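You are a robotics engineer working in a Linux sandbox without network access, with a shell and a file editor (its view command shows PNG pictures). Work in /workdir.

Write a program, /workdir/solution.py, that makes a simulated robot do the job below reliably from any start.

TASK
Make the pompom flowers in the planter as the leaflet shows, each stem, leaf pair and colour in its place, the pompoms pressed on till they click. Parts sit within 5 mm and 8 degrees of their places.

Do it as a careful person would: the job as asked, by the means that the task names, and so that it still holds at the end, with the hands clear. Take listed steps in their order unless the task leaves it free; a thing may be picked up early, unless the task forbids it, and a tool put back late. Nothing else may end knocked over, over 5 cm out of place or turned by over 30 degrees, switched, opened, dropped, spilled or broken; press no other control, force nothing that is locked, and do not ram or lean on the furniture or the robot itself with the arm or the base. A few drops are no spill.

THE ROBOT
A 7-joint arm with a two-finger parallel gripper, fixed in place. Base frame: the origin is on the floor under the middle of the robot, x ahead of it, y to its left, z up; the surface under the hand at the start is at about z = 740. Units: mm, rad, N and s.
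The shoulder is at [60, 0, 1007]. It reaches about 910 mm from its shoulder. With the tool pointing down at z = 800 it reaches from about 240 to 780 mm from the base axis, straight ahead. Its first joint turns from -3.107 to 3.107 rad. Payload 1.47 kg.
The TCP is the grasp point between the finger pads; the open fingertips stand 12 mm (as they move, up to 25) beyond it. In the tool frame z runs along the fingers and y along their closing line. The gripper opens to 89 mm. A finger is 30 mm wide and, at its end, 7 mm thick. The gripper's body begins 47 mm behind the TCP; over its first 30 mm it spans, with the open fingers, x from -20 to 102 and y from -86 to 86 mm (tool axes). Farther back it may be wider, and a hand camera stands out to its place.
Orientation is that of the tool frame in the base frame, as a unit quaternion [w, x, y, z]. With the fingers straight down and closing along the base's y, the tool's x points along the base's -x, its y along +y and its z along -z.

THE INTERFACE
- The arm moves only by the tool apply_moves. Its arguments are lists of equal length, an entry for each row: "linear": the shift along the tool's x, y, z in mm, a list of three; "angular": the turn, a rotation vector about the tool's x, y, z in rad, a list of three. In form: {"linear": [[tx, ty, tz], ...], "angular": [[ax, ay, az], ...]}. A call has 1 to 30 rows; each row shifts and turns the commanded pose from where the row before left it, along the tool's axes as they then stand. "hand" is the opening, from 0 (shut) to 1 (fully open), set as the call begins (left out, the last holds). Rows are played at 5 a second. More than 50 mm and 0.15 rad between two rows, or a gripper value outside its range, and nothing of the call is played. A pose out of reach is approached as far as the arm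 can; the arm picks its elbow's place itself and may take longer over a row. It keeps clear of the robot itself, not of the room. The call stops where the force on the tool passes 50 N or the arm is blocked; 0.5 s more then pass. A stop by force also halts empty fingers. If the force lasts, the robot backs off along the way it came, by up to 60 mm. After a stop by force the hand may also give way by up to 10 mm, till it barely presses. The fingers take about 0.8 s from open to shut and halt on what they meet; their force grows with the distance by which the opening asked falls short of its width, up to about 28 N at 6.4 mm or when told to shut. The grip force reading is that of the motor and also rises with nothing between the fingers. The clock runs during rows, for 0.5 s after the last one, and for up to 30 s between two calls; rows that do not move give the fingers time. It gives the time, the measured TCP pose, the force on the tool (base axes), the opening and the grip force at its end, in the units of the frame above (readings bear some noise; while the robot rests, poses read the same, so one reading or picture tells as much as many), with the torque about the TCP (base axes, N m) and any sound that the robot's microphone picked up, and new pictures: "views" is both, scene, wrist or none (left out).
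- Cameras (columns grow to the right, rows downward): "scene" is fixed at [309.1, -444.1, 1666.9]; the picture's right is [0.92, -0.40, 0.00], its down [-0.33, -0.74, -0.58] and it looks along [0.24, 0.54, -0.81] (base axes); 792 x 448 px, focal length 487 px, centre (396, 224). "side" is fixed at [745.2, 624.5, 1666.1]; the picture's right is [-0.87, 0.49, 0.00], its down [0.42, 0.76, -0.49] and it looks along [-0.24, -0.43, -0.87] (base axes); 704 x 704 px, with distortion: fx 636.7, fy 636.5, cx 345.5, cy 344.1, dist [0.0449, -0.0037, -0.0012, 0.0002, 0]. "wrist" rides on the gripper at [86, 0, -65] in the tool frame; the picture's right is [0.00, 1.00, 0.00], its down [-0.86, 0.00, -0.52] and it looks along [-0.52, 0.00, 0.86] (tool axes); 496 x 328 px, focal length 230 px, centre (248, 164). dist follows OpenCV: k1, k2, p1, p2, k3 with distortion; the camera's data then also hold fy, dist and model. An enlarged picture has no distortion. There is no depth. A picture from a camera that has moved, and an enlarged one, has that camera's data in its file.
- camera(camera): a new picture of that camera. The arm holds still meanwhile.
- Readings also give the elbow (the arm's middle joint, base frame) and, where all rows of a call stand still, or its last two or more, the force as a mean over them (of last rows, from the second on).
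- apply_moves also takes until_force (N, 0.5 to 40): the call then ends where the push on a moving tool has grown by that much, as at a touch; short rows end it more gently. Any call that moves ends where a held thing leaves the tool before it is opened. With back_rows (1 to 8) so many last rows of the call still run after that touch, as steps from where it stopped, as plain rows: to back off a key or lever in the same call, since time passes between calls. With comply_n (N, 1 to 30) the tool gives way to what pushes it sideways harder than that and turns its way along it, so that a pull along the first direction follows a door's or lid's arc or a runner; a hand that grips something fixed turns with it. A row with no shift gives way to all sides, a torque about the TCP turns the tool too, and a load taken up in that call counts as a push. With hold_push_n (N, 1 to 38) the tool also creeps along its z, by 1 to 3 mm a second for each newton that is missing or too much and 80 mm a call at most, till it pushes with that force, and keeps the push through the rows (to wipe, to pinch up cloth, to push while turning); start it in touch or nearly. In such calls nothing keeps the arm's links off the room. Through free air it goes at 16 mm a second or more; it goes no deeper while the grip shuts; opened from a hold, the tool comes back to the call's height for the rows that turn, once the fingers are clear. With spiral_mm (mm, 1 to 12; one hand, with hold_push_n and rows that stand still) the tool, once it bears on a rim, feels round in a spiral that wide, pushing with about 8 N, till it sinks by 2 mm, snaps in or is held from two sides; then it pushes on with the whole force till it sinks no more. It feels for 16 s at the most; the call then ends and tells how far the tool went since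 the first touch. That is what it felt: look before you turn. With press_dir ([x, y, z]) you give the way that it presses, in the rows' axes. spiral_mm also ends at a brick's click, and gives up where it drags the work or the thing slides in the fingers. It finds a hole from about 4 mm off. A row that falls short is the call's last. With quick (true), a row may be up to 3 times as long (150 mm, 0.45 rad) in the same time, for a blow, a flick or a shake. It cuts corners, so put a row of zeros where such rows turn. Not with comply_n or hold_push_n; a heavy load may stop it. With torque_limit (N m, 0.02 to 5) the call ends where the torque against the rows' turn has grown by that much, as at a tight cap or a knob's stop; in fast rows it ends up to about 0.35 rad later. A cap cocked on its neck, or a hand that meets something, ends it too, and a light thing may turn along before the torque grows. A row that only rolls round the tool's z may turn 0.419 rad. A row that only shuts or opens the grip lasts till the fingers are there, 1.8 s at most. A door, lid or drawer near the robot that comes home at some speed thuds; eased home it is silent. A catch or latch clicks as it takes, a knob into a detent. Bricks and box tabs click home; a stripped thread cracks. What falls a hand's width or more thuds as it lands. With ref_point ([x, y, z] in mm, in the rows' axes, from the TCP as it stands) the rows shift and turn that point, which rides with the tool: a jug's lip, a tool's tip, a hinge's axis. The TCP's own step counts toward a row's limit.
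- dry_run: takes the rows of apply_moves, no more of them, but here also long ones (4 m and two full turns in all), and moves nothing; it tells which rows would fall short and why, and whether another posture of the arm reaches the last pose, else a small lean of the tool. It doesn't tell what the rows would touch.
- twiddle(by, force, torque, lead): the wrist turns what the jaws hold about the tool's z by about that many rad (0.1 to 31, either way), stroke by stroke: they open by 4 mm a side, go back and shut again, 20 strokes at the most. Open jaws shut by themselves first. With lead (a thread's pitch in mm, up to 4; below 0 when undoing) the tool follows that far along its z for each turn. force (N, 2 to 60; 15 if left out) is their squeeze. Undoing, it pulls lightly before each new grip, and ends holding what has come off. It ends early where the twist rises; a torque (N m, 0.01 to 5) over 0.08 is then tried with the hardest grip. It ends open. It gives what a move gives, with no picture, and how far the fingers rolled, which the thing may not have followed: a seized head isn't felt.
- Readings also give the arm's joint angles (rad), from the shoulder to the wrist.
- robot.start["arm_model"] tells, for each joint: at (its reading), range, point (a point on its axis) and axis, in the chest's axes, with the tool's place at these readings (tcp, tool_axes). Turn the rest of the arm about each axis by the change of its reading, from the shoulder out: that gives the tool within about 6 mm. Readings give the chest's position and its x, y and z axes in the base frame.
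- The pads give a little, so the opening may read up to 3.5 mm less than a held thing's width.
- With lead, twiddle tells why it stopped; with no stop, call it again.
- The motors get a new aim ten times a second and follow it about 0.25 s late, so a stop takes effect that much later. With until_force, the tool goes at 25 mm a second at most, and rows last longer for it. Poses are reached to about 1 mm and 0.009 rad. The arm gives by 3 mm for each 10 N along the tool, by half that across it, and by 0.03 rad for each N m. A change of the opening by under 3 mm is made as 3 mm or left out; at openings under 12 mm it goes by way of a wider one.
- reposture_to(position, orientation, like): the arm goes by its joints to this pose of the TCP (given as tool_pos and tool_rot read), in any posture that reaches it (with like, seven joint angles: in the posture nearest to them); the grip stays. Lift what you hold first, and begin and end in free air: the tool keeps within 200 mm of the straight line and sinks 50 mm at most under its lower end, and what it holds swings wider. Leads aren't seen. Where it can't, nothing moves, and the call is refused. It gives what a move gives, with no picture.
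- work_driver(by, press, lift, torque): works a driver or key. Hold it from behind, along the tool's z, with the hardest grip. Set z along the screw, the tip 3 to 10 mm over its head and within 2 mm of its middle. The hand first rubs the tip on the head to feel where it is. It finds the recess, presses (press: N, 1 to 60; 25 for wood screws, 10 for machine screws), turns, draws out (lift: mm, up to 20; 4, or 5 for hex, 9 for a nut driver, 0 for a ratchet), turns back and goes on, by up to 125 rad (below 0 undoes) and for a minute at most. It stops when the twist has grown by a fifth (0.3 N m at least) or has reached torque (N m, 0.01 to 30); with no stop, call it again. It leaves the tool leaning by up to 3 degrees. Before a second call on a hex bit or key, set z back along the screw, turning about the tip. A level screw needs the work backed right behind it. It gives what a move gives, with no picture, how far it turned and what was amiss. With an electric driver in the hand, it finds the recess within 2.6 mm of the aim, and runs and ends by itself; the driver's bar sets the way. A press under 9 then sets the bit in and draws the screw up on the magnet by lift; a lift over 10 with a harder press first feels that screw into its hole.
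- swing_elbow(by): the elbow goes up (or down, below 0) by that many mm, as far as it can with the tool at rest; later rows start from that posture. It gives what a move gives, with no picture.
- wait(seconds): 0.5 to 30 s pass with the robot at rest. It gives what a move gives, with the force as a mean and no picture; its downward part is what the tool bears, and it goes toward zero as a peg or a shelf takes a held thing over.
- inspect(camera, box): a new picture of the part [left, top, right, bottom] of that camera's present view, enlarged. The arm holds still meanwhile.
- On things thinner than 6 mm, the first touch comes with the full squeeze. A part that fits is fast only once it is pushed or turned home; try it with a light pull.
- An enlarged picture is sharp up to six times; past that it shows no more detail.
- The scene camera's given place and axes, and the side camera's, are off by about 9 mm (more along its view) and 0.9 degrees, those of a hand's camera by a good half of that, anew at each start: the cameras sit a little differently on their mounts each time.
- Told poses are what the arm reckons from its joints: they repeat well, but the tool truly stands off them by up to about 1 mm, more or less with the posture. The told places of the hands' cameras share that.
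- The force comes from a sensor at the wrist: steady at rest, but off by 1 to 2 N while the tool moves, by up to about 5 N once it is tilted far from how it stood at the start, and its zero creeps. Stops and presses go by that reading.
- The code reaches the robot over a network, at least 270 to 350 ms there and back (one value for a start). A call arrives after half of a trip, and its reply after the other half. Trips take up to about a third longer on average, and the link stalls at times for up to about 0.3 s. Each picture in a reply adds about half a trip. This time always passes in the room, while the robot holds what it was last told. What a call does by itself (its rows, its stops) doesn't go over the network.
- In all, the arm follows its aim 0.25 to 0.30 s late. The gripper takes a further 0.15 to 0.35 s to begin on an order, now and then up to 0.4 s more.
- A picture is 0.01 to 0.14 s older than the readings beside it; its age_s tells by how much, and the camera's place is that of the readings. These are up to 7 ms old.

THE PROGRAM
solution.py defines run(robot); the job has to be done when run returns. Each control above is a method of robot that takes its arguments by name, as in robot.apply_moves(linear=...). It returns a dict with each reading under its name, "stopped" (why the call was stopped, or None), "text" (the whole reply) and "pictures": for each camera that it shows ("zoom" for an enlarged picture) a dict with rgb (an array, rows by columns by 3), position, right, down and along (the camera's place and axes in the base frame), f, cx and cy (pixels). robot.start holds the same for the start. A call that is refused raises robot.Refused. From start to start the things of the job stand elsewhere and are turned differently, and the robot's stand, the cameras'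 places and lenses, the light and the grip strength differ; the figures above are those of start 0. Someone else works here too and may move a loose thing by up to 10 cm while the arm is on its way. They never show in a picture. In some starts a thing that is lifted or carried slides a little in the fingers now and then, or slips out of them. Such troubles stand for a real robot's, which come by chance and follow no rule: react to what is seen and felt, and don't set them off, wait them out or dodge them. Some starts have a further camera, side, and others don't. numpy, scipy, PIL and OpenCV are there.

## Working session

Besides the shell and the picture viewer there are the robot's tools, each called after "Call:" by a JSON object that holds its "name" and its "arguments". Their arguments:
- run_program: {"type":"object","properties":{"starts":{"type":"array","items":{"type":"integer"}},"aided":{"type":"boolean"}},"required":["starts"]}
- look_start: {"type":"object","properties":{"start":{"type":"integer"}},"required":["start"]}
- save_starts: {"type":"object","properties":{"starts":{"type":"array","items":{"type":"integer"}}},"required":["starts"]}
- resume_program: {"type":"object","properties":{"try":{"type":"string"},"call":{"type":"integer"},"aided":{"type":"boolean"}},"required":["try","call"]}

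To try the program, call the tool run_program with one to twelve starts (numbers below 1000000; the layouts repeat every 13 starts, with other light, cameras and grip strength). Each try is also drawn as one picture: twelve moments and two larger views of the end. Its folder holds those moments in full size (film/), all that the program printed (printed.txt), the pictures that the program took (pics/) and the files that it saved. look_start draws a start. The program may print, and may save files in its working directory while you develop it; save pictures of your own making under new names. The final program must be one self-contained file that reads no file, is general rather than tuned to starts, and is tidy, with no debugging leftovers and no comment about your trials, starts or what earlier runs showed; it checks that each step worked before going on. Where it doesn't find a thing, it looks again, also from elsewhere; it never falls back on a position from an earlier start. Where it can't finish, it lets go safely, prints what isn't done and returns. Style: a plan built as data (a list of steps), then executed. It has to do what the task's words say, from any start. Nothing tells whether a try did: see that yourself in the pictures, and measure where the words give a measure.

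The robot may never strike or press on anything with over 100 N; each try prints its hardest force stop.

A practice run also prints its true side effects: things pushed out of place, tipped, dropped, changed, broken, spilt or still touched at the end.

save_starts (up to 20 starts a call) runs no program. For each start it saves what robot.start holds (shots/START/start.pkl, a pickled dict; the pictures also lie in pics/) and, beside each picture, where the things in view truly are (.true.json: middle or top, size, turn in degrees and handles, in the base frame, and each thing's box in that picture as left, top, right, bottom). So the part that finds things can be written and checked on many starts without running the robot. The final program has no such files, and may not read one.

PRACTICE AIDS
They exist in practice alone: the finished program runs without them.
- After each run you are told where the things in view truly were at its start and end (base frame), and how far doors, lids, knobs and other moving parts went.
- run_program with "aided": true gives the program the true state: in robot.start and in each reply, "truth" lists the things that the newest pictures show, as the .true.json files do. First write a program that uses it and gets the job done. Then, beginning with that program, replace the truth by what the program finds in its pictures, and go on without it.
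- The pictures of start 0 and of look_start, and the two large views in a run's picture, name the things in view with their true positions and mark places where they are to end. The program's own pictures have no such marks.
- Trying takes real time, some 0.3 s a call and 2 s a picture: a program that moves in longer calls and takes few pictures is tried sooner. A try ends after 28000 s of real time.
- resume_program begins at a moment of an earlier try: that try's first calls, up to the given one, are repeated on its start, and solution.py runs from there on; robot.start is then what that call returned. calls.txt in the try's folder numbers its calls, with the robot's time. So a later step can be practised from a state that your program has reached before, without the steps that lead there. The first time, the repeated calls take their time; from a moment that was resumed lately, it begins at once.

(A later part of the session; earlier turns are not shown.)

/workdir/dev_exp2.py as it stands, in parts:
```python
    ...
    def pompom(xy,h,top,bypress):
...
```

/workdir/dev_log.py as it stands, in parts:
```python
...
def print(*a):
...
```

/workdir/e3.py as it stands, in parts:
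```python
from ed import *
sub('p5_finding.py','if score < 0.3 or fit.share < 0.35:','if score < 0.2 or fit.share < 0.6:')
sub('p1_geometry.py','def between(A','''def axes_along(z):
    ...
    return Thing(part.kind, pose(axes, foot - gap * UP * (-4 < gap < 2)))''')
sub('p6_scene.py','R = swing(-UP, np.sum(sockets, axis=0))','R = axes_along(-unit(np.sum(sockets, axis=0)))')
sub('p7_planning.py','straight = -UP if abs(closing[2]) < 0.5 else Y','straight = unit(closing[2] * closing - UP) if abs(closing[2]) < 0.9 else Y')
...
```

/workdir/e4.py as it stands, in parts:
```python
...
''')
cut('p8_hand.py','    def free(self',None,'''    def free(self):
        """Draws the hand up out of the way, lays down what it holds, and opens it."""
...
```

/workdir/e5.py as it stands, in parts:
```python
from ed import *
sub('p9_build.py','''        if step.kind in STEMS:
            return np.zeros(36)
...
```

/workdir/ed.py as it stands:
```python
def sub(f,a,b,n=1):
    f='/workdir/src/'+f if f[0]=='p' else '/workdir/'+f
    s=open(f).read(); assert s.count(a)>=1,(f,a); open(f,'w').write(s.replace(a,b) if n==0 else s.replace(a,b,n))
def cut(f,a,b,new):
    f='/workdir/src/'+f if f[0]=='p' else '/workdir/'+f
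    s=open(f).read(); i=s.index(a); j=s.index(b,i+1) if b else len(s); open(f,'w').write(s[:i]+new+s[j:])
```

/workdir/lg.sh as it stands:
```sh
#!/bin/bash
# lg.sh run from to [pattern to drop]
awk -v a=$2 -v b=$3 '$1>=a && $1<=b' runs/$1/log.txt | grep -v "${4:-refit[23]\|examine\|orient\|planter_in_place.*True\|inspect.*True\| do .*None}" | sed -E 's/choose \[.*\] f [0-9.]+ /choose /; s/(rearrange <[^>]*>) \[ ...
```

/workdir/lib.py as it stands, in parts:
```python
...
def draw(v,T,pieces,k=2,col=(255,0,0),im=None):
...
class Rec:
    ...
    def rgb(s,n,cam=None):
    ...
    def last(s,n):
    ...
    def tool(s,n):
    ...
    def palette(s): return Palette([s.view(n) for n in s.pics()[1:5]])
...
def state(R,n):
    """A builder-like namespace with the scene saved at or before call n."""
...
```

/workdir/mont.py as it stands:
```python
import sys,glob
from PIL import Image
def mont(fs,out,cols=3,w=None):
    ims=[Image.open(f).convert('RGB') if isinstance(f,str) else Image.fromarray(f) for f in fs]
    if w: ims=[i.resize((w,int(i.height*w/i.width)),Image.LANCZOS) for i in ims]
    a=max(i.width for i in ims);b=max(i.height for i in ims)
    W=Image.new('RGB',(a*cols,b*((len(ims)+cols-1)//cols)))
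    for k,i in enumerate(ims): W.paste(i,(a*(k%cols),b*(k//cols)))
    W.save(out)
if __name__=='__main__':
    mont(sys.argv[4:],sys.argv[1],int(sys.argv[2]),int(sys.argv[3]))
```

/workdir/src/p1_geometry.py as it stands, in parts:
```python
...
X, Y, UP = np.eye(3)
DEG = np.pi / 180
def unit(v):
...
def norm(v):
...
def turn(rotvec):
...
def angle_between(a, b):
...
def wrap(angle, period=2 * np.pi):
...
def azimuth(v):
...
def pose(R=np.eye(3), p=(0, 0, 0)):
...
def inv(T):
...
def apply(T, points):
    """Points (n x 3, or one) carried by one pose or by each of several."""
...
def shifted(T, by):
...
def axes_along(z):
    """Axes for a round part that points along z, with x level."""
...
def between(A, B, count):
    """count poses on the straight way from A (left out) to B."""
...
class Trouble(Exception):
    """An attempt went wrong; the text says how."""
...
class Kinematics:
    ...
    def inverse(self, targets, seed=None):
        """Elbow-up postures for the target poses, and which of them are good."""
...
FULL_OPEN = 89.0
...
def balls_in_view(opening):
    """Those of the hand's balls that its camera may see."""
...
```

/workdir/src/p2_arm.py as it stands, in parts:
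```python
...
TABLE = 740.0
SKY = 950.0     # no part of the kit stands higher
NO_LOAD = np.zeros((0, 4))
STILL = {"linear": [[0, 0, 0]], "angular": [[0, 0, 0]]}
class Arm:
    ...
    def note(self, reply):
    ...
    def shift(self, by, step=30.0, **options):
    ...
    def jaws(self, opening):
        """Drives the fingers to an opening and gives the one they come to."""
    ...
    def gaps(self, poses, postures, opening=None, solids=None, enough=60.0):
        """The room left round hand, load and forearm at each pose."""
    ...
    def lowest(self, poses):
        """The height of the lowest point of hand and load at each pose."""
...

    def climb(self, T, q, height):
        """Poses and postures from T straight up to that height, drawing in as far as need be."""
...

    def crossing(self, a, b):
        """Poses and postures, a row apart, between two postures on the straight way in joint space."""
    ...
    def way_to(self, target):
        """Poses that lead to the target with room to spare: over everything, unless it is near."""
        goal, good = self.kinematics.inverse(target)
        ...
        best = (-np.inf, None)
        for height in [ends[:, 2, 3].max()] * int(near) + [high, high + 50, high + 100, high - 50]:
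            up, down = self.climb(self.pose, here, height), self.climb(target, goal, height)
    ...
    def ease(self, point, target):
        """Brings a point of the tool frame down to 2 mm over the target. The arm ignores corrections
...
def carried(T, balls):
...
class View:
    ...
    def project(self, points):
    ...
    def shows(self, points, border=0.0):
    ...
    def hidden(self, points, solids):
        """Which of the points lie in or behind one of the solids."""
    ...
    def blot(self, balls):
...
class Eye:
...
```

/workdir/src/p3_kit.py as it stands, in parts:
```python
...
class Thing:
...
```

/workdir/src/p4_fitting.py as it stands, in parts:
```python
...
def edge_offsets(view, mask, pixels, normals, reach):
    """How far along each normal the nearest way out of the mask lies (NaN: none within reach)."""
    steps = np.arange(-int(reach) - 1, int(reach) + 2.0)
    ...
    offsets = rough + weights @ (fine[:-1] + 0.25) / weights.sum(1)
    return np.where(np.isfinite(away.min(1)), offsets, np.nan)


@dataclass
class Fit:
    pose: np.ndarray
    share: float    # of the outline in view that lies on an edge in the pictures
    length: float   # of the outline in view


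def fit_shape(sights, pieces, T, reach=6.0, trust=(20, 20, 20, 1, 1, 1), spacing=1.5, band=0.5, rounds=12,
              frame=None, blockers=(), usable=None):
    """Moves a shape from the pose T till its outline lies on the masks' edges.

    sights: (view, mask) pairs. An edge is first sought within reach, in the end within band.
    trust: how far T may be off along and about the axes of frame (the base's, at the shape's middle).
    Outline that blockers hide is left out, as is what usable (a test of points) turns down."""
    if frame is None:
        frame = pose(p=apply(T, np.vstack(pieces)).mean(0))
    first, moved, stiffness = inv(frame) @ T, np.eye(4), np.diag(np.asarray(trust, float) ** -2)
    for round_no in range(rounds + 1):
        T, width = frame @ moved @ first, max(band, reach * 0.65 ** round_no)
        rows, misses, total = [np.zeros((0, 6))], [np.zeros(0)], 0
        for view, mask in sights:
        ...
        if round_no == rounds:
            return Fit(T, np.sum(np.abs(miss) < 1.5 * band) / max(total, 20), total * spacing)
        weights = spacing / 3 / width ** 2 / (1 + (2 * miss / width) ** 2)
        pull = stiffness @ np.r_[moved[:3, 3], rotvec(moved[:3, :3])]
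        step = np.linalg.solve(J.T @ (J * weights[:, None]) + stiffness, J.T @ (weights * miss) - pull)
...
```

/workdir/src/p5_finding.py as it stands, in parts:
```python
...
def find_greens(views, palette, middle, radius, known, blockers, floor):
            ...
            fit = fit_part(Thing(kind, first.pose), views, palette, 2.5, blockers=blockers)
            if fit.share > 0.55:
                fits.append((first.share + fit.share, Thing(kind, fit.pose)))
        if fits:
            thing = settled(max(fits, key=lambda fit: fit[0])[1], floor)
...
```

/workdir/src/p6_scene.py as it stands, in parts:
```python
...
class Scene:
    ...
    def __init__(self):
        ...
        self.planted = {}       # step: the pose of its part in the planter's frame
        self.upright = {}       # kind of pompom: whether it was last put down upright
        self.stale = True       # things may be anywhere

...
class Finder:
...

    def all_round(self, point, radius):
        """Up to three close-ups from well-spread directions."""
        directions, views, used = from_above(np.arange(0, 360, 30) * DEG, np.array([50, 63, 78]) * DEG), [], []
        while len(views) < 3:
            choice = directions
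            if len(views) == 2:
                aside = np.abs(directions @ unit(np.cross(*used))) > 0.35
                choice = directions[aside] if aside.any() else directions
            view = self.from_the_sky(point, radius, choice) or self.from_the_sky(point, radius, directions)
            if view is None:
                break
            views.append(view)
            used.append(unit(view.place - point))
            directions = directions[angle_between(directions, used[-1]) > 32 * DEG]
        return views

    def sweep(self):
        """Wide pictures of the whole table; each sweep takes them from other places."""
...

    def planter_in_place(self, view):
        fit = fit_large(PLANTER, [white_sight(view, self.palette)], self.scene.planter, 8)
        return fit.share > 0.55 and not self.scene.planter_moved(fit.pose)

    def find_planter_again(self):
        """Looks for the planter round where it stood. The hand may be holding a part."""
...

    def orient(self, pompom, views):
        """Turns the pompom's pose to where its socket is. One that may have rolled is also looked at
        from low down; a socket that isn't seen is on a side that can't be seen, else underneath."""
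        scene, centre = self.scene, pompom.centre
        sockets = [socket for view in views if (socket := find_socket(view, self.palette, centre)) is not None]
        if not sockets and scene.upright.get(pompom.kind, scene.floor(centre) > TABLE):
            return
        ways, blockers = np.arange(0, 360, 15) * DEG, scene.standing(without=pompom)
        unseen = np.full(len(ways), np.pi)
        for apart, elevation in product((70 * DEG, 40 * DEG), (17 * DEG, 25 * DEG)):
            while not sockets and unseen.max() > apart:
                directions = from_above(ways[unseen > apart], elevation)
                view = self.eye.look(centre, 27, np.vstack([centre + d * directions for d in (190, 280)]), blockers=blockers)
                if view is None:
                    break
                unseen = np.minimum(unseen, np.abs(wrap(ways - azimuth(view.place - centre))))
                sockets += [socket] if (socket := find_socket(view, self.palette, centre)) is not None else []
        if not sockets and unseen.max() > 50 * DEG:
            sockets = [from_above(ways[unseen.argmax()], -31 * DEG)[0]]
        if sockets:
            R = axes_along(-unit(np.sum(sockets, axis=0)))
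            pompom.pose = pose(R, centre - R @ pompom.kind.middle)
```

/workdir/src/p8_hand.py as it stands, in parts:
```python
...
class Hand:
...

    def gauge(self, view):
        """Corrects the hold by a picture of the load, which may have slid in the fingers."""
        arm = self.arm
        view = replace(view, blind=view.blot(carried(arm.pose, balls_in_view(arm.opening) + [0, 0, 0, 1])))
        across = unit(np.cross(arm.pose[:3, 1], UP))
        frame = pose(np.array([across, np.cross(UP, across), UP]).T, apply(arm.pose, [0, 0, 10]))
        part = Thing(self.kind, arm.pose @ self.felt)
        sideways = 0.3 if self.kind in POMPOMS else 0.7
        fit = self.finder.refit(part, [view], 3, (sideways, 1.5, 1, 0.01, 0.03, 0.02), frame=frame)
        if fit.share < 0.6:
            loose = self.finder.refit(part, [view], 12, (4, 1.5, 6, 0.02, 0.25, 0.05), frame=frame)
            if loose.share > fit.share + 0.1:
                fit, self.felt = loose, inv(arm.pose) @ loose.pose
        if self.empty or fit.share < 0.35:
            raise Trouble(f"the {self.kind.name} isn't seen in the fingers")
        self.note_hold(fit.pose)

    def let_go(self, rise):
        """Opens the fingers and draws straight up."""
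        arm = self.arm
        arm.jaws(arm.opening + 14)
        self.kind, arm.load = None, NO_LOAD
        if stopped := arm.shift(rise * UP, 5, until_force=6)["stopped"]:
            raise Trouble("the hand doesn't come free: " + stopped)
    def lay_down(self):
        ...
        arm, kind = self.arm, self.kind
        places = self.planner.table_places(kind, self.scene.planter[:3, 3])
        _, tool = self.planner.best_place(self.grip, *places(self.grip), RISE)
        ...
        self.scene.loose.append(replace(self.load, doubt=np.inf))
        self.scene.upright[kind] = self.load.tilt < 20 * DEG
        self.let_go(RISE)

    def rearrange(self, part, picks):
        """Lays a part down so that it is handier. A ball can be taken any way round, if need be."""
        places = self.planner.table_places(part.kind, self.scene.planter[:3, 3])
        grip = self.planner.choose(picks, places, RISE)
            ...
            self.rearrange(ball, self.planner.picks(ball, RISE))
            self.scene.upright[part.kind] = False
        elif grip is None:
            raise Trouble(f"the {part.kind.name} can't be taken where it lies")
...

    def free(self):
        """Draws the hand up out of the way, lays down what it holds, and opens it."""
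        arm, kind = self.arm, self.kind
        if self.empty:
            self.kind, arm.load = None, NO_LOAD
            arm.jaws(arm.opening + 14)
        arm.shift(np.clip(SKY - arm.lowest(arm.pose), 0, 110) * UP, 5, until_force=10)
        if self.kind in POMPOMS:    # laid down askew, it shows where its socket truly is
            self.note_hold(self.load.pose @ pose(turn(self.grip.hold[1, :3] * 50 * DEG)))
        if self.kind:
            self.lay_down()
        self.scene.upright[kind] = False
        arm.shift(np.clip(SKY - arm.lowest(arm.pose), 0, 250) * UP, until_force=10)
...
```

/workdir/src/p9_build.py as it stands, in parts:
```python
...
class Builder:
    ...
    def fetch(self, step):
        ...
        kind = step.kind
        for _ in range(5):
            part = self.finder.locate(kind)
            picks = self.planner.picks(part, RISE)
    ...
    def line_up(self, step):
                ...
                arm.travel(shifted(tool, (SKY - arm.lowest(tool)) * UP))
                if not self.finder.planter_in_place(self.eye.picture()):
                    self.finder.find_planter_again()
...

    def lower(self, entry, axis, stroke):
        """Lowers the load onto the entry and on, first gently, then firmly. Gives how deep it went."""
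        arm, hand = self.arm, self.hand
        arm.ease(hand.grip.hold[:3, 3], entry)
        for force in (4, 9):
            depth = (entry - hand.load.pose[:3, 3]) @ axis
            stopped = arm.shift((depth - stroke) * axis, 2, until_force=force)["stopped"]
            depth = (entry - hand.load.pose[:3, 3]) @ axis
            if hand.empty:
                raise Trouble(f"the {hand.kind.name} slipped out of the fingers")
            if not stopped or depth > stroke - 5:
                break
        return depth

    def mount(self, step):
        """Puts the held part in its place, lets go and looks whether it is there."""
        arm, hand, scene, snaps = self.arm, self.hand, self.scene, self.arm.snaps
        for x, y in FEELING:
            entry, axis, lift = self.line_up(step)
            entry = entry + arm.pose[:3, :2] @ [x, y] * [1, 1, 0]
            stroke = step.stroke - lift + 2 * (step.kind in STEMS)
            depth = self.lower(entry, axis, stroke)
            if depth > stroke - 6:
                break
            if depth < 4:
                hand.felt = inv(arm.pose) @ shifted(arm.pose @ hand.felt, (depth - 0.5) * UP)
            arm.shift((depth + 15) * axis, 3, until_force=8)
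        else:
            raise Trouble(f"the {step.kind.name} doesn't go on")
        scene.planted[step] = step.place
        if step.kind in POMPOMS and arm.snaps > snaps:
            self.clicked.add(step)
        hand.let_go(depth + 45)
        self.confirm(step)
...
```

View /workdir/v/a.png

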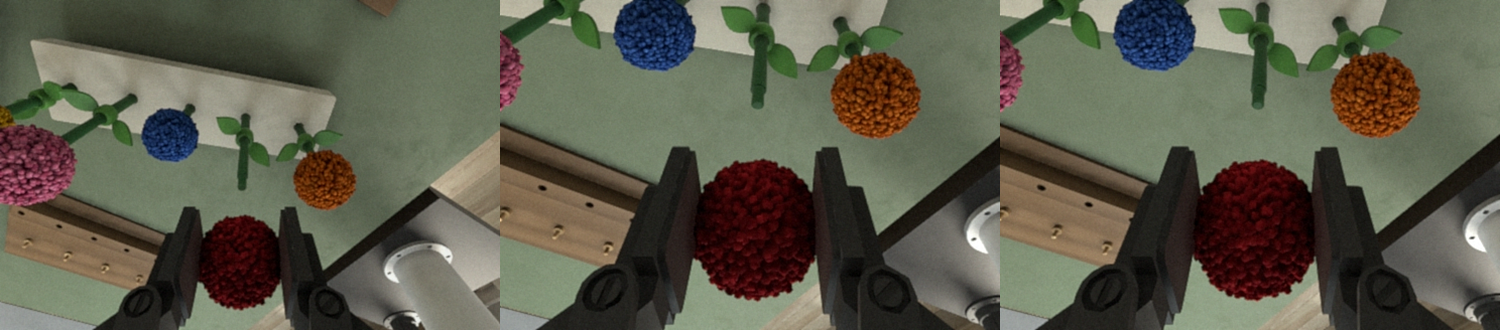

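```bash
cd /workdir; python - <<'E'
from ed import *
cut('p8_hand.py','    def gauge(self, view):','    def let_go(','''    def gauge(self, view):
        """Corrects the hold by a picture of the load, which may have slid between the pads."""
        arm = self.arm
        view = replace(view, blind=view.blot(carried(arm.pose, balls_in_view(arm.opening) + [0, 0, 0, 1])))
        across = unit(np.cross(arm.pose[:3, 1], UP))
        frame = pose(np.array([across, np.cross(UP, across), UP]).T, apply(arm.pose, [0, 0, 10]))

        def fit_from(T, trust):
            return self.finder.refit(Thing(self.kind, T), [view], 3, trust, frame=frame)

        felt = arm.pose @ self.felt
        fit = fit_from(felt, (0.3 if self.kind in POMPOMS else 0.7, 1.5, 1, 0.01, 0.03, 0.02))
        if fit.share < 0.8:
            slides = [x * across + z * UP for x, z in product(np.arange(-20, 21, 5), repeat=2) if np.hypot(x, z) < 23]
            fits = [fit_from(shifted(felt, slide), (4, 1.5, 4, 0.02, 0.15, 0.05)) for slide in slides]
            slid = max(fits, key=lambda f: f.share - f.miss - norm((f.pose - felt)[:3, 3]) / 300)
            if slid.share > fit.share + 0.15:
                fit, self.felt = slid, inv(arm.pose) @ slid.pose
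        if self.empty or fit.share < 0.5:
            raise Trouble(f"the {self.kind.name} isn't seen in the fingers")
        self.note_hold(fit.pose)

''')
sub('p4_fitting.py','    length: float   # of the outline in view\n','    length: float   # of the outline in view\n    miss: float     # the outline\'s typical distance from the edges\n')
sub('p4_fitting.py','total * spacing)','total * spacing,\n                       np.median(np.r_[np.abs(miss), width]))')
E
cat > t38.py <<'E'
# gauge with made-up slides
exec(open('lib.py').read())
import re
from multiprocessing import Pool
KINDS={k.name:k for k in (*STEMS,LEAF,*POMPOMS)}
def do(run):
    rng=np.random.default_rng(1);out=[]
    R=Rec(run);L=open(R.run+'/log.txt').read().splitlines()
    aims={int(l.split()[0]) for l in L if ' aim ' in l};seen=set()
    for l in L:
        m=re.match(r'\s*(\d+)\s+\d+\s+refit1 share ([\d.]+) len (\d+) moved \[(.*?)\] turned \[(.*?)\] <(.*?) \[(.*?)\] tilt ([\d.]+)(?: yaw (\S+))? err\[(.*?)\] tilt (\d+)',l)
        if not m or int(m[1]) not in aims or m[1] in seen: continue
        seen.add(m[1]);n=int(m[1]);k=KINDS[m[6]];c=np.array(m[7].split(),float);e=np.array(m[10].split(),float)
        if int(m[11])>5: continue
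        ref=c-e*(norm(e)>3.5)
        b=state(R,n);h=b.hand;h.kind=k;Rm=turn(float(m[9] or 0)*DEG*UP);T=pose(Rm,ref-Rm@k.middle);tool=b.arm.pose
        a=rng.uniform(0,2*np.pi);s=rng.uniform(3,18);across=unit(np.cross(tool[:3,1],UP))
        slide=s*(np.cos(a)*across+np.sin(a)*UP)
        h.felt=inv(tool)@shifted(T,slide);h.grip=Grip(h.felt,b.arm.opening,0)
        t0=time.process_time()
        try: h.gauge(R.view(n));d=h.load.pose[:3,3]-T[:3,3];r=np.array([d@across,d@tool[:3,1],d[2],h.load.tilt/DEG])
        except Trouble: r=np.full(4,np.nan)
        out.append((run,n,k.name,s*np.cos(a),s*np.sin(a),r,time.process_time()-t0))
    return out
if __name__=='__main__':
    O=sum(Pool(8).map(do,sys.argv[1:] or ['022_start%d'%i for i in (1,2,4,8,9,11)]),[])
    for key in ('stem','leaf','pompom'):
        o=[x for x in O if key in x[2]];r=np.array([x[5] for x in o])
        print(key,len(o),'fail',np.isnan(r[:,0]).sum(),'median abs',np.nanmedian(np.abs(r),0),'p90',np.nanpercentile(np.abs(r),90,axis=0),'cpu',np.mean([x[6] for x in o]))
        for x in o:
            if not abs(x[5][0])<2.5: print('   ',x[0],x[1],x[2],'slide %.0f %.0f'%x[3:5],x[5])
E
nproc; time python t38.py 2>&1 | tail -50 | cut -c1-200
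```

```text
2
stem 30 fail 0 median abs [1.64 1.07 4.03 0.59] p90 [2.8  3.35 9.53 1.34] cpu 3.739420642266666
    022_start1 146 medium stem slide -4 9 [ 2.56 -1.36 -4.79  0.37]
    022_start1 182 long stem slide 4 -8 [ -4.96   4.63 -14.28   1.37]
    022_start1 212 long stem slide -3 -1 [ 6.19 -0.32 -9.38  0.2 ]
    022_start4 184 long stem slide 4 -8 [ -2.51  -3.6  -12.08   0.88]
    022_start8 152 medium stem slide -4 9 [ 3.02 -1.65 -5.    0.29]
    022_start9 178 medium stem slide -4 9 [ 2.77 -0.46 -7.14  1.21]
leaf 27 fail 0 median abs [0.63 0.48 0.67 0.81] p90 [1.37 1.69 1.5  1.14] cpu 3.742595545888889
pompom 27 fail 0 median abs [0.52 0.33 0.59 0.  ] p90 [1.88 0.99 1.39 0.  ] cpu 3.4135681391111112
real	2m42.397s
user	4m57.187s
sys	0m10.206s
```

```bash
cd /workdir; python - <<'E' 2>&1 | tail -5 | cut -c1-300
exec(open('lib.py').read())
ims=[]
for run,ns in (('022_start1',(146,182,212)),('022_start4',(184,)),('022_start8',(152,)),('022_start9',(178,))):
    R=Rec(run);pal=R.palette()
    for n in ns:
        v=R.view(n,load=False);im=v.rgb.copy();g=pal.green(v)
        m=np.dstack([v.blind*120,g*255,g*0]).astype(np.uint8)
        ims.append(np.hstack([im[:,148:348],m[:,148:348]]))
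mont(ims,'v/a.png',3,520)
E
```

```text
(no output)
```

View /workdir/v/a.png

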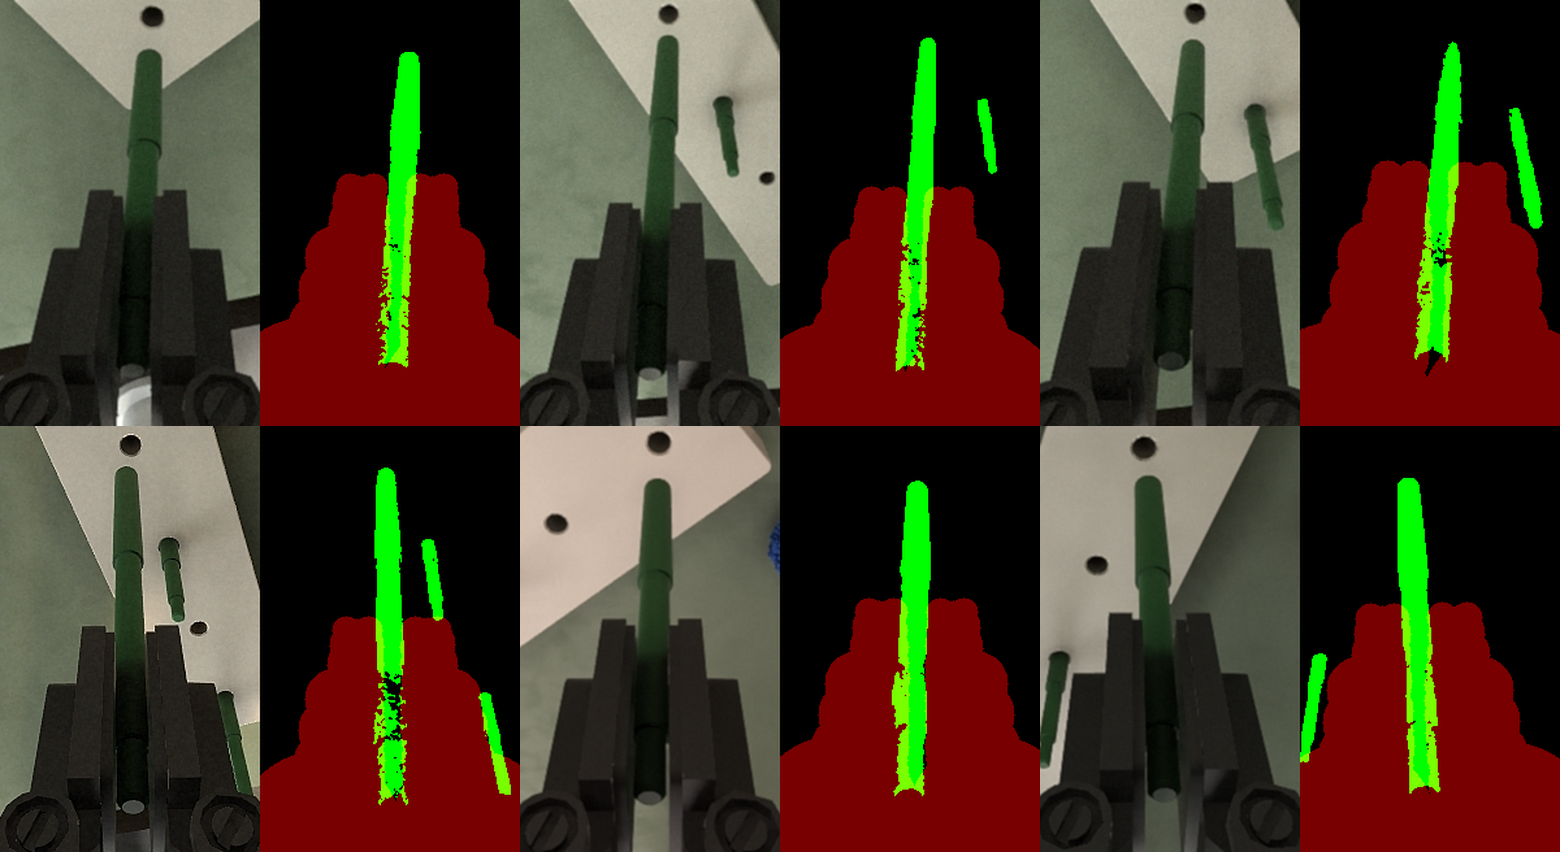

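```bash
cd /workdir; python - <<'E'
from ed import *
cut('p4_fitting.py','@dataclass\nclass Fit:','def fit_shape(','''@dataclass
class Fit:
    pose: np.ndarray
    misses: np.ndarray  # for each point of the outline in view, its distance to an edge, in bands
    sides: np.ndarray   # and which of four ways the outline faces there
    length: float       # of the outline in view

    @property
    def share(self):
        """How much of the outline in view lies on an edge."""
        return np.sum(self.misses < 1.5) / max(len(self.misses), 20)

    @property
    def quality(self):
        """Like the share, but a close fit counts for more, and a short side as much as a long one."""
        weights = 1 / (np.bincount(self.sides)[self.sides] + 3)
        return weights @ (1 / (1 + self.misses ** 2)) / max(weights.sum(), 1)


''')
cut('p4_fitting.py','        rows, misses, total =','        pull = stiffness','''        rows, misses, sides = [np.zeros((0, 6))], [np.zeros(0)], [np.zeros(0, int)]
        for view, mask in sights:
            points, normals = outline(view, T, pieces, spacing)
            points = apply(T, points)
            shown = view.shows(points, 2) & ~view.hidden(points, blockers)
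            points, normals = points[shown], normals[shown]
            if not len(points):
                continue
            pixels, scale = view.project(points), view.scale(points)
            flat = np.sum(normals * (pixels - view.centre), 1, keepdims=True) / view.f
            outward = np.hstack([normals, -flat]) @ view.pose[:3, :3].T @ frame[:3, :3]
            levers = apply(inv(frame), points) - moved[:3, 3]
            rows.append(np.hstack([outward, np.cross(levers, outward)]))
            misses.append(edge_offsets(view, mask, pixels, normals, 2 * width * scale.mean() + 1) / scale)
            sides.append(np.round(azimuth(normals) / (90 * DEG)).astype(int) % 4)
        miss = np.concatenate(misses)
        if round_no == rounds:
            return Fit(T, np.abs(miss) / band, np.concatenate(sides), len(miss) * spacing)
        J, miss = np.vstack(rows)[np.isfinite(miss)], miss[np.isfinite(miss)]
        weights = spacing / 3 / width ** 2 / (1 + (2 * miss / width) ** 2)
''')
sub('p4_fitting.py','offsets, np.nan)','offsets, np.inf)')
sub('p4_fitting.py','(NaN: none within reach)','(infinite: not within reach)')
sub('p4_fitting.py','frame=None, blockers=(), usable=None):','frame=None, blockers=()):')
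sub('p4_fitting.py','Outline that blockers hide is left out, as is what usable (a test of points) turns down.','Outline that blockers hide is left out.')
sub('p8_hand.py','if fit.share < 0.8:','if fit.quality < 0.7:')
sub('p8_hand.py','key=lambda f: f.share - f.miss - norm((f.pose - felt)[:3, 3]) / 300)','key=lambda fit: fit.quality - norm((fit.pose - felt)[:3, 3]) / 200)')
sub('p8_hand.py','if slid.share > fit.share + 0.15:','if slid.quality > fit.quality + 0.15:')
s=open('t38.py').read()
s=s.replace("        t0=time.process_time()\n","""        if os.environ.get('NOSLIDE'): s=0;h.felt=inv(tool)@shifted(T,rng.normal(0,0.6,3))
        Q=[];rf=b.finder.refit;b.finder.refit=lambda *a,**k:(Q.append(rf(*a,**k)),Q[-1])[1]
        t0=time.process_time()
""").replace("r=np.array([d@across,d@tool[:3,1],d[2],h.load.tilt/DEG])","los=T[:3,3]-R.view(n).place;d=d-los*d[2]/los[2]*[1,1,0]*(k in STEMS);r=np.array([d@across,d@tool[:3,1],d[2],h.load.tilt/DEG,Q[0].quality,max(q.quality for q in Q)])").replace("np.full(4,","np.full(6,")
s=s.replace("'cpu',np","'q10',np.nanpercentile(r[:,4],[0,10,50]),'cpu',np").replace("Pool(8)","Pool(2)")
open('t38.py','w').write(s)
E
grep -n "usable" src/*; NOSLIDE=1 python t38.py 2>&1 | tail -30 | cut -c1-200; python t38.py 2>&1 | tail -30 | cut -c1-200
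```

```text
stem 30 fail 0 median abs [0.22 0.34 1.47 0.44 0.67 0.75] p90 [0.7  0.69 3.84 0.84 0.74 0.78] q10 [0.49 0.56 0.67] cpu 3.317940530433332
leaf 27 fail 0 median abs [0.27 0.37 0.38 0.21 0.78 0.79] p90 [0.85 0.83 1.03 0.53 0.87 0.88] q10 [0.64 0.68 0.78] cpu 0.8263922555925924
pompom 27 fail 0 median abs [0.3  0.31 0.23 0.   0.79 0.79] p90 [0.69 0.9  0.59 0.   0.86 0.86] q10 [0.66 0.73 0.79] cpu 0.2794120163703699
stem 30 fail 0 median abs [0.21 0.34 3.84 0.73 0.44 0.76] p90 [0.77 1.33 7.69 1.36 0.68 0.83] q10 [0.   0.02 0.44] cpu 4.560173035199997
leaf 27 fail 0 median abs [0.5  0.43 0.6  0.8  0.15 0.81] p90 [1.46 1.48 1.43 1.53 0.47 0.9 ] q10 [0.05 0.07 0.15] cpu 3.3712231119999982
pompom 27 fail 0 median abs [0.52 0.41 0.7  0.   0.14 0.84] p90 [1.72 1.14 1.42 0.   0.35 0.88] q10 [0.03 0.05 0.14] cpu 3.0508078951111135
    022_start1 1124 red pompom slide -5 -0 [ 2.54 -0.05 -1.43  0.    0.33  0.82]
```

```bash
cd /workdir; python - <<'E'
from ed import *
sub('p8_hand.py','if fit.quality < 0.7:','if fit.quality < 0.6:')
sub('p8_hand.py','fit.quality + 0.15:','fit.quality + 0.2:')
# upright bookkeeping goes
sub('p6_scene.py',"        self.upright = {}       # kind of pompom: whether it was last put down upright\n","")
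sub('p8_hand.py',"        self.scene.upright[kind] = self.load.tilt < 20 * DEG\n","")
sub('p8_hand.py',"            self.scene.upright[part.kind] = False\n","")
cut('p8_hand.py','    def free(self):',None,'''    def free(self):
        """Draws the hand up out of the way, lays down what it holds, and opens it."""
        arm = self.arm
        if self.empty:
            self.kind, arm.load = None, NO_LOAD
            arm.jaws(arm.opening + 14)
        arm.shift(np.clip(SKY - arm.lowest(arm.pose), 0, 110) * UP, 5, until_force=10)
        if self.kind:
            self.lay_down()
        arm.shift(np.clip(SKY - arm.lowest(arm.pose), 0, 250) * UP, until_force=10)
        arm.jaws(FULL_OPEN)
''')
sub('p8_hand.py','self.planner.table_places(kind, self.scene.planter[:3, 3])','self.planner.table_places(kind, self.load.centre)')
sub('p8_hand.py','self.planner.table_places(part.kind, self.scene.planter[:3, 3])','self.planner.table_places(part.kind, part.centre)')
cut('p6_scene.py','    def orient(self',None,'''    def orient(self, pompom, views):
        """Turns the pompom's pose to where its socket is, looking also from low down if need be.
        A socket that isn't seen is underneath, unless the pompom lies off its board with a side unseen."""
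        scene, centre = self.scene, pompom.centre
        sockets = [socket for view in views if (socket := find_socket(view, self.palette, centre)) is not None]
        ways, blockers = np.arange(0, 360, 15) * DEG, scene.standing(without=pompom)
        unseen = np.full(len(ways), np.pi)
        for apart, elevation in product((80 * DEG, 50 * DEG), (17 * DEG, 25 * DEG)):
            while not sockets and unseen.max() > apart:
                directions = from_above(ways[unseen > apart], elevation)
                places = np.vstack([centre + distance * directions for distance in (190, 280)])
                view = self.eye.look(centre, 27, places, blockers=blockers)
                if view is None:
                    break
                unseen = np.minimum(unseen, np.abs(wrap(ways - azimuth(view.place - centre))))
                sockets += [socket] if (socket := find_socket(view, self.palette, centre)) is not None else []
        if not sockets and unseen.max() > 65 * DEG and scene.floor(centre) == TABLE:
            sockets = [from_above(ways[unseen.argmax()], -31 * DEG)[0]]
        if sockets:
            R = axes_along(-unit(np.sum(sockets, axis=0)))
            pompom.pose = pose(R, centre - R @ pompom.kind.middle)
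''')
cut('p6_scene.py','    def planter_in_place(','    def find_planter_again','''    def planter_in_place(self, view):
        sights = [white_sight(view, self.palette)]
        return fit_shape(sights, PLANTER.pieces, self.scene.planter, 4, ON_THE_TABLE / 20, spacing=6, band=2).share > 0.7

''')
sub('p9_build.py',"        for _ in range(5):\n            tools, costs = self.places(step)(hand.grip)","        for attempt in range(5):\n            tools, costs = self.places(step)(hand.grip)")
sub('p9_build.py',"if not self.finder.planter_in_place(self.eye.picture()):","if attempt == 0 and not self.finder.planter_in_place(self.eye.picture()):")
cut('p9_build.py','    def lower(self','        scene.planted[step] = step.place','''    def lower(self, entry, axis, stroke):
        """Lowers the load onto the entry and on, first gently, then firmly.
        Gives how deep it went, and whether it came to bear there."""
        arm, hand = self.arm, self.hand
        arm.ease(hand.grip.hold[:3, 3], entry)
        end = stroke + (0 if hand.kind is LEAF else 4)
        for force in (4, 9):
            depth = (entry - hand.load.pose[:3, 3]) @ axis
            stopped = arm.shift((depth - end) * axis, 2, until_force=force)["stopped"]
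            depth = (entry - hand.load.pose[:3, 3]) @ axis
            if hand.empty:
                raise Trouble(f"the {hand.kind.name} slipped out of the fingers")
            if not stopped or depth > stroke - 5:
                break
        return depth, bool(stopped)

    def mount(self, step):
        """Puts the held part in its place, lets go and looks whether it is there."""
        arm, hand, scene, snaps = self.arm, self.hand, self.scene, self.arm.snaps
        for x, y in FEELING:
            entry, axis, lift = self.line_up(step)
            entry = entry + arm.pose[:3, :2] @ [x, y] * [1, 1, 0]
            depth, bears = self.lower(entry, axis, step.stroke - lift)
            if depth > step.stroke - lift - 6.5 and (bears or step.kind not in POMPOMS):
                break
            if depth < 4 or step.kind in STEMS:     # a touch beside the entry tells how low the part hangs
                hand.felt = inv(arm.pose) @ shifted(hand.load.pose, (depth - 0.5) * UP)
            arm.shift(max(15, depth + 15) * axis, 3, until_force=8)
        else:
            if step.kind in POMPOMS:    # laid down askew, it will show where its socket truly is
                hand.note_hold(hand.load.pose @ pose(turn(hand.grip.hold[1, :3] * 55 * DEG)))
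            raise Trouble(f"the {step.kind.name} doesn't go on")
''')
sub('p2_arm.py','''"""Poses that lead to the target with room to spare: over everything, unless it is near."""''','''"""Poses that lead to the target with room to spare: over everything, unless the target is near.
        A load is carried no higher than need be, so that it can't fall far."""''')
sub('p2_arm.py',"        for height in [ends[:, 2, 3].max()] * int(near) + [high, high + 50, high + 100, high - 50]:","        low = [high - 135, high - 90, high - 45] if len(self.load) else []\n        for height in [ends[:, 2, 3].max()] * int(near) + low + [high, high + 50, high + 100, high - 50]:")
E
W=260 ./lg.sh 022_start7 280 560 'refit[23]\|planter_in_place.*True\|inspect.*True\|refit1' | tail -42
```

```text
 398 925 locate leaf pair -> <leaf pair [ 411.2 -547.1 750.4] tilt 0.0 yaw -168 err[0.2 0.9 0.4] tilt 0 dyaw 0.3> (from 391, cpu 1.0)
 398 925 choose -> None (from 398)
 398 925 choose -> <grip w67 o84 cost 2.3 at [-1.9 -0. 31.1] axis [-26. -0. -97.]> (from 398)
 400 928 take <leaf pair [ 411.2 -547.1 750.4] tilt 0.0 yaw -168 err[0.2 0.9 0.4] tilt 0 dyaw 0.3> <grip w67 o84 cost 2.3 at [-1.9 -0. 31.1] axis [-26. -0. -97.]> RAISED Trouble('no clear way')
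 400 928 rearrange <leaf pair [ 411.2 -547.1 750.4] tilt 0.0 yaw -168 err[0.2 0.9 0.4] tilt 0 dyaw 0.3> RAISED Trouble('no clear way')
 400 928 PRINT leaf pair at hole 5: no clear way
 406 935 free -> None (from 400)
 426 987 check_row -> None (from 420)
 432 1000 inspect leaf pair@2 [V428 V430 V432] -> False (from 432, cpu 1.4)
 438 1016 examine [528.8 389.8 810. ] 125 -> [[<leaf pair [531.9 389. 756.4] tilt 0.0 yaw -86 err[ 0.9 -0. 0.4] tilt 0 dyaw -0.5> <leaf pair [613. 441.8 756.4] tilt 0.0 yaw -126 err[ 1. -0.2 0.4] tilt 0 dyaw -0.0>] [V434 V436 V438]] (from 432, cpu 1.7)
 444 1033 examine [ 411.4 -525.7 810. ] 125 -> [[<leaf pair [ 411.6 -546.8 750.4] tilt 0.0 yaw -168 err[0.6 1.2 0.4] tilt 0 dyaw -0.1>] [V440 V442 V444]] (from 438, cpu 1.0)
 444 1033 survey -> None (from 406, cpu 9.1)
 444 1033 == advance leaf pair@2 
 448 1044 examine [ 411.6 -546.8 750.4] 74.65 -> [[] [V446 V448]] (from 444, cpu 1.7)
 466 1093 check_row -> None (from 460)
 472 1106 inspect leaf pair@2 [V468 V470 V472] -> False (from 472, cpu 1.3)
 478 1122 examine [534.7 365.4 810. ] 125 -> [[<leaf pair [531.9 389. 756.4] tilt 0.0 yaw -86 err[0.9 0. 0.4] tilt 0 dyaw -0.4>] [V474 V476 V478]] (from 472, cpu 1.9)
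 484 1136 examine [597. 425.5 810. ] 125 -> [[<leaf pair [612.9 441.7 756.4] tilt 0.0 yaw -126 err[ 0.9 -0.3 0.4] tilt 0 dyaw -0.3> <leaf pair [531.9 389.1 756.4] tilt 0.0 yaw 94 err[0.9 0.1 0.4] tilt 0 dyaw -0.5>] [V480 V482 V484]] (from 478, cpu 1.7)
 490 1154 examine [ 433.3 -530.7 810. ] 125 -> [[<leaf pair [ 411.3 -547.3 750.4] tilt 0.0 yaw 13 err[0.3 0.7 0.4] tilt 0 dyaw 0.6>] [V486 V488 V490]] (from 484, cpu 1.0)
 490 1154 survey -> None (from 448, cpu 10.5)
 494 1161 examine [ 411.3 -547.3 750.4] 74.65 -> [[<leaf pair [ 409.6 -550.7 745.3] tilt 96.3 yaw 156 err[-1.4 -2.7 -4.7] tilt 0 dyaw -35.6>] [V492 V494]] (from 490, cpu 1.5)
 494 1161 locate leaf pair -> <leaf pair [ 409.6 -550.7 745.3] tilt 96.3 yaw 156 err[-1.4 -2.7 -4.7] tilt 0 dyaw -35.6> (from 444, cpu 13.8)
 494 1161 choose -> None (from 494)
 494 1161 choose -> None (from 494)
 494 1161 rearrange <leaf pair [ 409.6 -550.7 745.3] tilt 96.3 yaw 156 err[-1.4 -2.7 -4.7] tilt 0 dyaw -35.6> RAISED Trouble("the leaf pair can't be taken where it lies")
 494 1161 PRINT leaf pair at hole 5: the leaf pair can't be taken where it lies
 500 1170 free -> None (from 494)
 518 1214 check_row -> None (from 512)
 525 1231 inspect leaf pair@2 [V520 V522 V525] -> False (from 525, cpu 1.0)
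 531 1246 examine [529.5 366.4 810. ] 125 -> [[<leaf pair [531.8 389.2 756.4] tilt 0.0 yaw -87 err[0.8 0.2 0.4] tilt 0 dyaw -0.9>] [V527 V529 V531]] (from 525, cpu 1.2)
 537 1260 examine [599.2 423.4 810. ] 125 -> [[<leaf pair [612.9 441.8 756.4] tilt 0.0 yaw -126 err[ 0.9 -0.2 0.4] tilt 0 dyaw -0.0> <leaf pair [531.7 389. 756.4] tilt 0.0 yaw -86 err[ 0.7 -0. 0.4] tilt 0 dyaw -0.3>] [V533 V535 V537]] (from 531, cpu 1.2)
 543 1275 examine [ 429.6 -529.3 810. ] 125 -> [[<leaf pair [ 411.5 -547. 750.4] tilt 0.0 yaw -168 err[0.5 1. 0.4] tilt 0 dyaw 0.4>] [V539 V541 V543]] (from 537)
 543 1275 survey -> None (from 500, cpu 8.4)
 543 1275 == advance leaf pair@2 
 547 1286 examine [ 411.5 -547. 750.4] 74.65 -> [[<leaf pair [ 411.2 -547.1 750.4] tilt 0.0 yaw 12 err[0.2 0.9 0.4] tilt 0 dyaw 0.3>] [V545 V547]] (from 543)
 547 1286 locate leaf pair -> <leaf pair [ 411.2 -547.1 750.4] tilt 0.0 yaw 12 err[0.2 0.9 0.4] tilt 0 dyaw 0.3> (from 543)
 547 1286 choose -> None (from 547)
 547 1286 choose -> <grip w67 o84 cost 2.3 at [-1.9 0. 31.1] axis [-26. 0. -97.]> (from 547)
 549 1289 take <leaf pair [ 411.2 -547.1 750.4] tilt 0.0 yaw 12 err[0.2 0.9 0.4] tilt 0 dyaw 0.3> <grip w67 o84 cost 2.3 at [-1.9 0. 31.1] axis [-26. 0. -97.]> RAISED Trouble('no clear way')
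 549 1289 rearrange <leaf pair [ 411.2 -547.1 750.4] tilt 0.0 yaw 12 err[0.2 0.9 0.4] tilt 0 dyaw 0.3> RAISED Trouble('no clear way')
 549 1289 PRINT leaf pair at hole 5: no clear way
 549 1289 Traceback (most recent call last):
```

```bash
cd /workdir; cat > t39.py <<'E'
exec(open('lib.py').read())
R=Rec('022_start7');b=state(R,547);arm=b.arm;arm.note(R.last(549));sc=b.scene
for w in sc.walls: print('wall',w.pose[:3,3]-200*w.pose[:3,0],w.pose[:3,0])
part=min(sc.loose,key=lambda p:norm(p.centre-[411,-547,750]));print(part.centre,part.tilt,[w.distance(part.centre) for w in sc.walls])
picks=b.planner.picks(part,RISE);print(len(picks),sorted([(round(g.cost,1),g.width,g.firm) for g in picks])[:12])
g=b.planner.choose(picks,b.planner.table_places(LEAF,part.centre),RISE);T=shifted(part.pose@inv(g.hold),RISE*UP);print(T,g.opening)
goal=arm.kinematics.inverse(T)[0][0];here=arm.joints;print(here,goal,arm.pose[:3,3])
print('room',arm.gaps(np.array([arm.pose,T]),np.array([here,goal])))
for h in (980,1030,1080):
    up, down = arm.climb(arm.pose, here, h), arm.climb(T, goal, h)
    legs = zip(up, arm.crossing(up[1][-1], down[1][-1]), down)
    path, postures = (np.concatenate([first[1:], middle, last[::-1]]) for first, middle, last in legs)
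    print(h,arm.gaps(path,postures).round(0))
E
python t39.py 2>&1 | tail -30 | cut -c1-250
```

```text
wall [592.5 715.  740. ] [0. 1. 0.]
wall [ 592.5 -580.   740. ] [-0. -1.  0.]
wall [995.   67.5 740. ] [ 1. -0.  0.]
[ 411.49 -546.99  750.44] 0.0 [np.float64(1261.992061105102), np.float64(33.00793889489805), np.float64(583.5120798767643)]
9 [(np.float64(2.2), 67.3, False), (np.float64(2.3), 67.3, False), (np.float64(2.4), 67.3, False), (np.float64(2.5), 67.3, False), (np.float64(2.6), 67.3, False), (np.float64(3.0), 67.3, False), (np.float64(3.5), 67.3, False), (np.float64(4.0), 67.3,
[[  -0.21    0.98    0.06  409.36]
 [   0.94    0.21   -0.25 -537.31]
 [  -0.26    0.     -0.97  819.54]
 [   0.      0.      0.      1.  ]] 84.3
[-0.56  0.35 -0.43  1.57  0.15  1.25  2.49] [-0.97  0.59 -0.01  1.74 -0.17  0.57 -2.63] [ 410.  -448.7  985.5]
room [44.68  6.27]
980 [ 40.  36.  34.  33.  33.  34.  36.  39.  32.  23.  15.   8.   2.  -3.  -7.  -9. -10. -10.  -8.  -6.  -2.   3.   9.  12.   6.   1.  -4.  -7.  -9. -10. -11. -10.  -7.
  -5.  -1.   4.   9.  13.  14.  12.   9.   8.   7.   6.   6.   6.   6.   6.   6.   6.]
1030 [ 45.  45.  40.  37.  35.  34.  33.  34.  36.  39.  33.  24.  16.   9.   3.  -2.  -6.  -8.  -9.  -9.  -7.  -5.  -1.   4.  10.  13.   7.   1.  -3.  -6.  -9. -10. -10.
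  -9.  -7.  -4.  -0.   5.   9.  14.  15.  12.  10.   8.   7.   6.   6.   6.   6.   6.   6.   6.   6.]
1080 [ 45.  45.  45.  45.  40.  37.  35.  34.  34.  34.  36.  39.  33.  24.  16.   9.   3.  -2.  -6.  -8.  -9.  -9.  -7.  -5.  -1.   4.  10.  13.   7.   1.  -3.  -6.  -9.
 -10. -10.  -9.  -7.  -4.  -0.   5.   9.  14.  15.  12.  10.   8.   7.   6.   6.   6.   6.   6.   6.   6.   6.   6.   6.]
```

```bash
cd /workdir; python - <<'E'
from ed import *
cut('p2_arm.py','    def climb(self','    def crossing(','''    def climb(self, T, q, height, retreat):
        """Poses and postures from T straight up to that height, then by retreat towards the open middle
        of the table. Where the arm doesn't reach that, it draws in."""
        poses, postures = [T], [q]
        inward = -unit((T[:3, 3] - self.kinematics.shoulder) * [1, 1, 0])
        for way in (max(0.0, height - T[2, 3]) * UP, retreat * unit((MIDDLE - T[:3, 3]) * [1, 1, 0])):
            if norm(way) > 3:
                ends = np.array([shifted(poses[-1], way + pull * inward) for pull in (0, 30, 60, 100, 150, 220, -60, -120)])
                found, good = self.kinematics.inverse(ends, postures[-1])
                if good.any():
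                    rows = int(norm((ends[good.argmax()] - poses[-1])[:3, 3]) / 30) + 1
                    poses += list(between(poses[-1], ends[good.argmax()], rows))
                    postures += list(np.linspace(postures[-1], found[good.argmax()], rows + 1)[1:])
        return np.array(poses), np.array(postures)

''')
sub('p2_arm.py','NO_LOAD = ','MIDDLE = np.array([480.0, 0.0, TABLE])\nNO_LOAD = ')
sub('p2_arm.py',"""        for height in [ends[:, 2, 3].max()] * int(near) + low + [high, high + 50, high + 100, high - 50]:
            up, down = self.climb(self.pose, here, height), self.climb(target, goal, height)
""","""        heights = [ends[:, 2, 3].max()] * int(near) + low + [high, high + 50, high + 100, high - 50]
        for retreat, height in product((0, 130), heights):
            up, down = self.climb(self.pose, here, height, retreat), self.climb(target, goal, height, retreat)
""")
cut('p6_scene.py','    def all_round(','    def sweep(','''    def all_round(self, point, radius):
        """Up to three close-ups from directions as well spread as the room allows."""
        directions, views = from_above(np.arange(0, 360, 30) * DEG, np.array([50, 63, 78]) * DEG), []
        while len(views) < 3:
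            used = np.array([unit(view.place - point) for view in views]).reshape(-1, 1, 3)
            apart = angle_between(directions, used).min(0, initial=np.pi)
            aside = np.abs(directions @ unit(np.cross(*used[:, 0]))) > 0.35 if len(views) == 2 else True
            choices = ((apart > 32 * DEG) & aside, apart > 32 * DEG, apart > 20 * DEG, apart > 12 * DEG)
            looks = (self.from_the_sky(point, radius, directions[choice]) for choice in choices if choice.any())
            if (view := next(filter(None, looks), None)) is None:
                break
            views.append(view)
        return views

''')
sub('p5_finding.py',"""            if fit.share > 0.55:
                fits.append((first.share + fit.share, Thing(kind, fit.pose)))
""","""            lowest = min(apply(fit.pose, kind.points), key=lambda point: point[2])
            sunk = max(0.0, floor(lowest) - 1.5 - lowest[2]) * (kind is LEAF)
            if fit.share > 0.55:
                fits.append((first.share + fit.share - sunk / 5, Thing(kind, fit.pose)))
""")
E
cat > t40.py <<'E'
exec(open('t39.py').read().split("goal=arm")[0])
t0=time.time();p=arm.way_to(T);print(len(p),time.time()-t0);print(p[::4,:3,3])
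for n in (448,494):
    V=[R.view(n-2),R.view(n)]
    print([(f.centre,f.tilt/DEG) for f in find_greens(V,b.finder.palette,part.centre,95,[],sc.large(),sc.floor)])
ims=[draw(v,part.pose,LEAF.pieces,k=1) for v in [R.view(n) for n in (446,448,492,494)]];mont(ims,'v/a.png',4,400)
E
python t40.py 2>&1 | tail -22 | cut -c1-250
```

```text
[[  -0.21    0.98    0.06  409.36]
 [   0.94    0.21   -0.25 -537.31]
 [  -0.26    0.     -0.97  819.54]
 [   0.      0.      0.      1.  ]] 84.3
60 0.21151280403137207
[[ 414.01 -423.01  985.5 ]
 [ 430.04 -320.25  985.5 ]
 [ 429.8  -330.11  978.64]
 [ 429.5  -339.64  971.92]
 [ 429.16 -348.83  965.36]
 [ 428.79 -357.66  958.93]
 [ 428.41 -366.1   952.63]
 [ 428.02 -374.16  946.45]
 [ 427.63 -381.83  940.39]
 [ 427.25 -389.09  934.43]
 [ 426.89 -395.94  928.57]
 [ 426.57 -402.39  922.8 ]
 [ 426.31 -408.42  917.13]
 [ 412.75 -511.53  917.13]
 [ 409.36 -537.31  843.94]]
[(array([ 414.55, -549.53,  745.06]), np.float64(112.74251185057385))]
[(array([ 411.71, -547.25,  750.44]), np.float64(0.0))]
```

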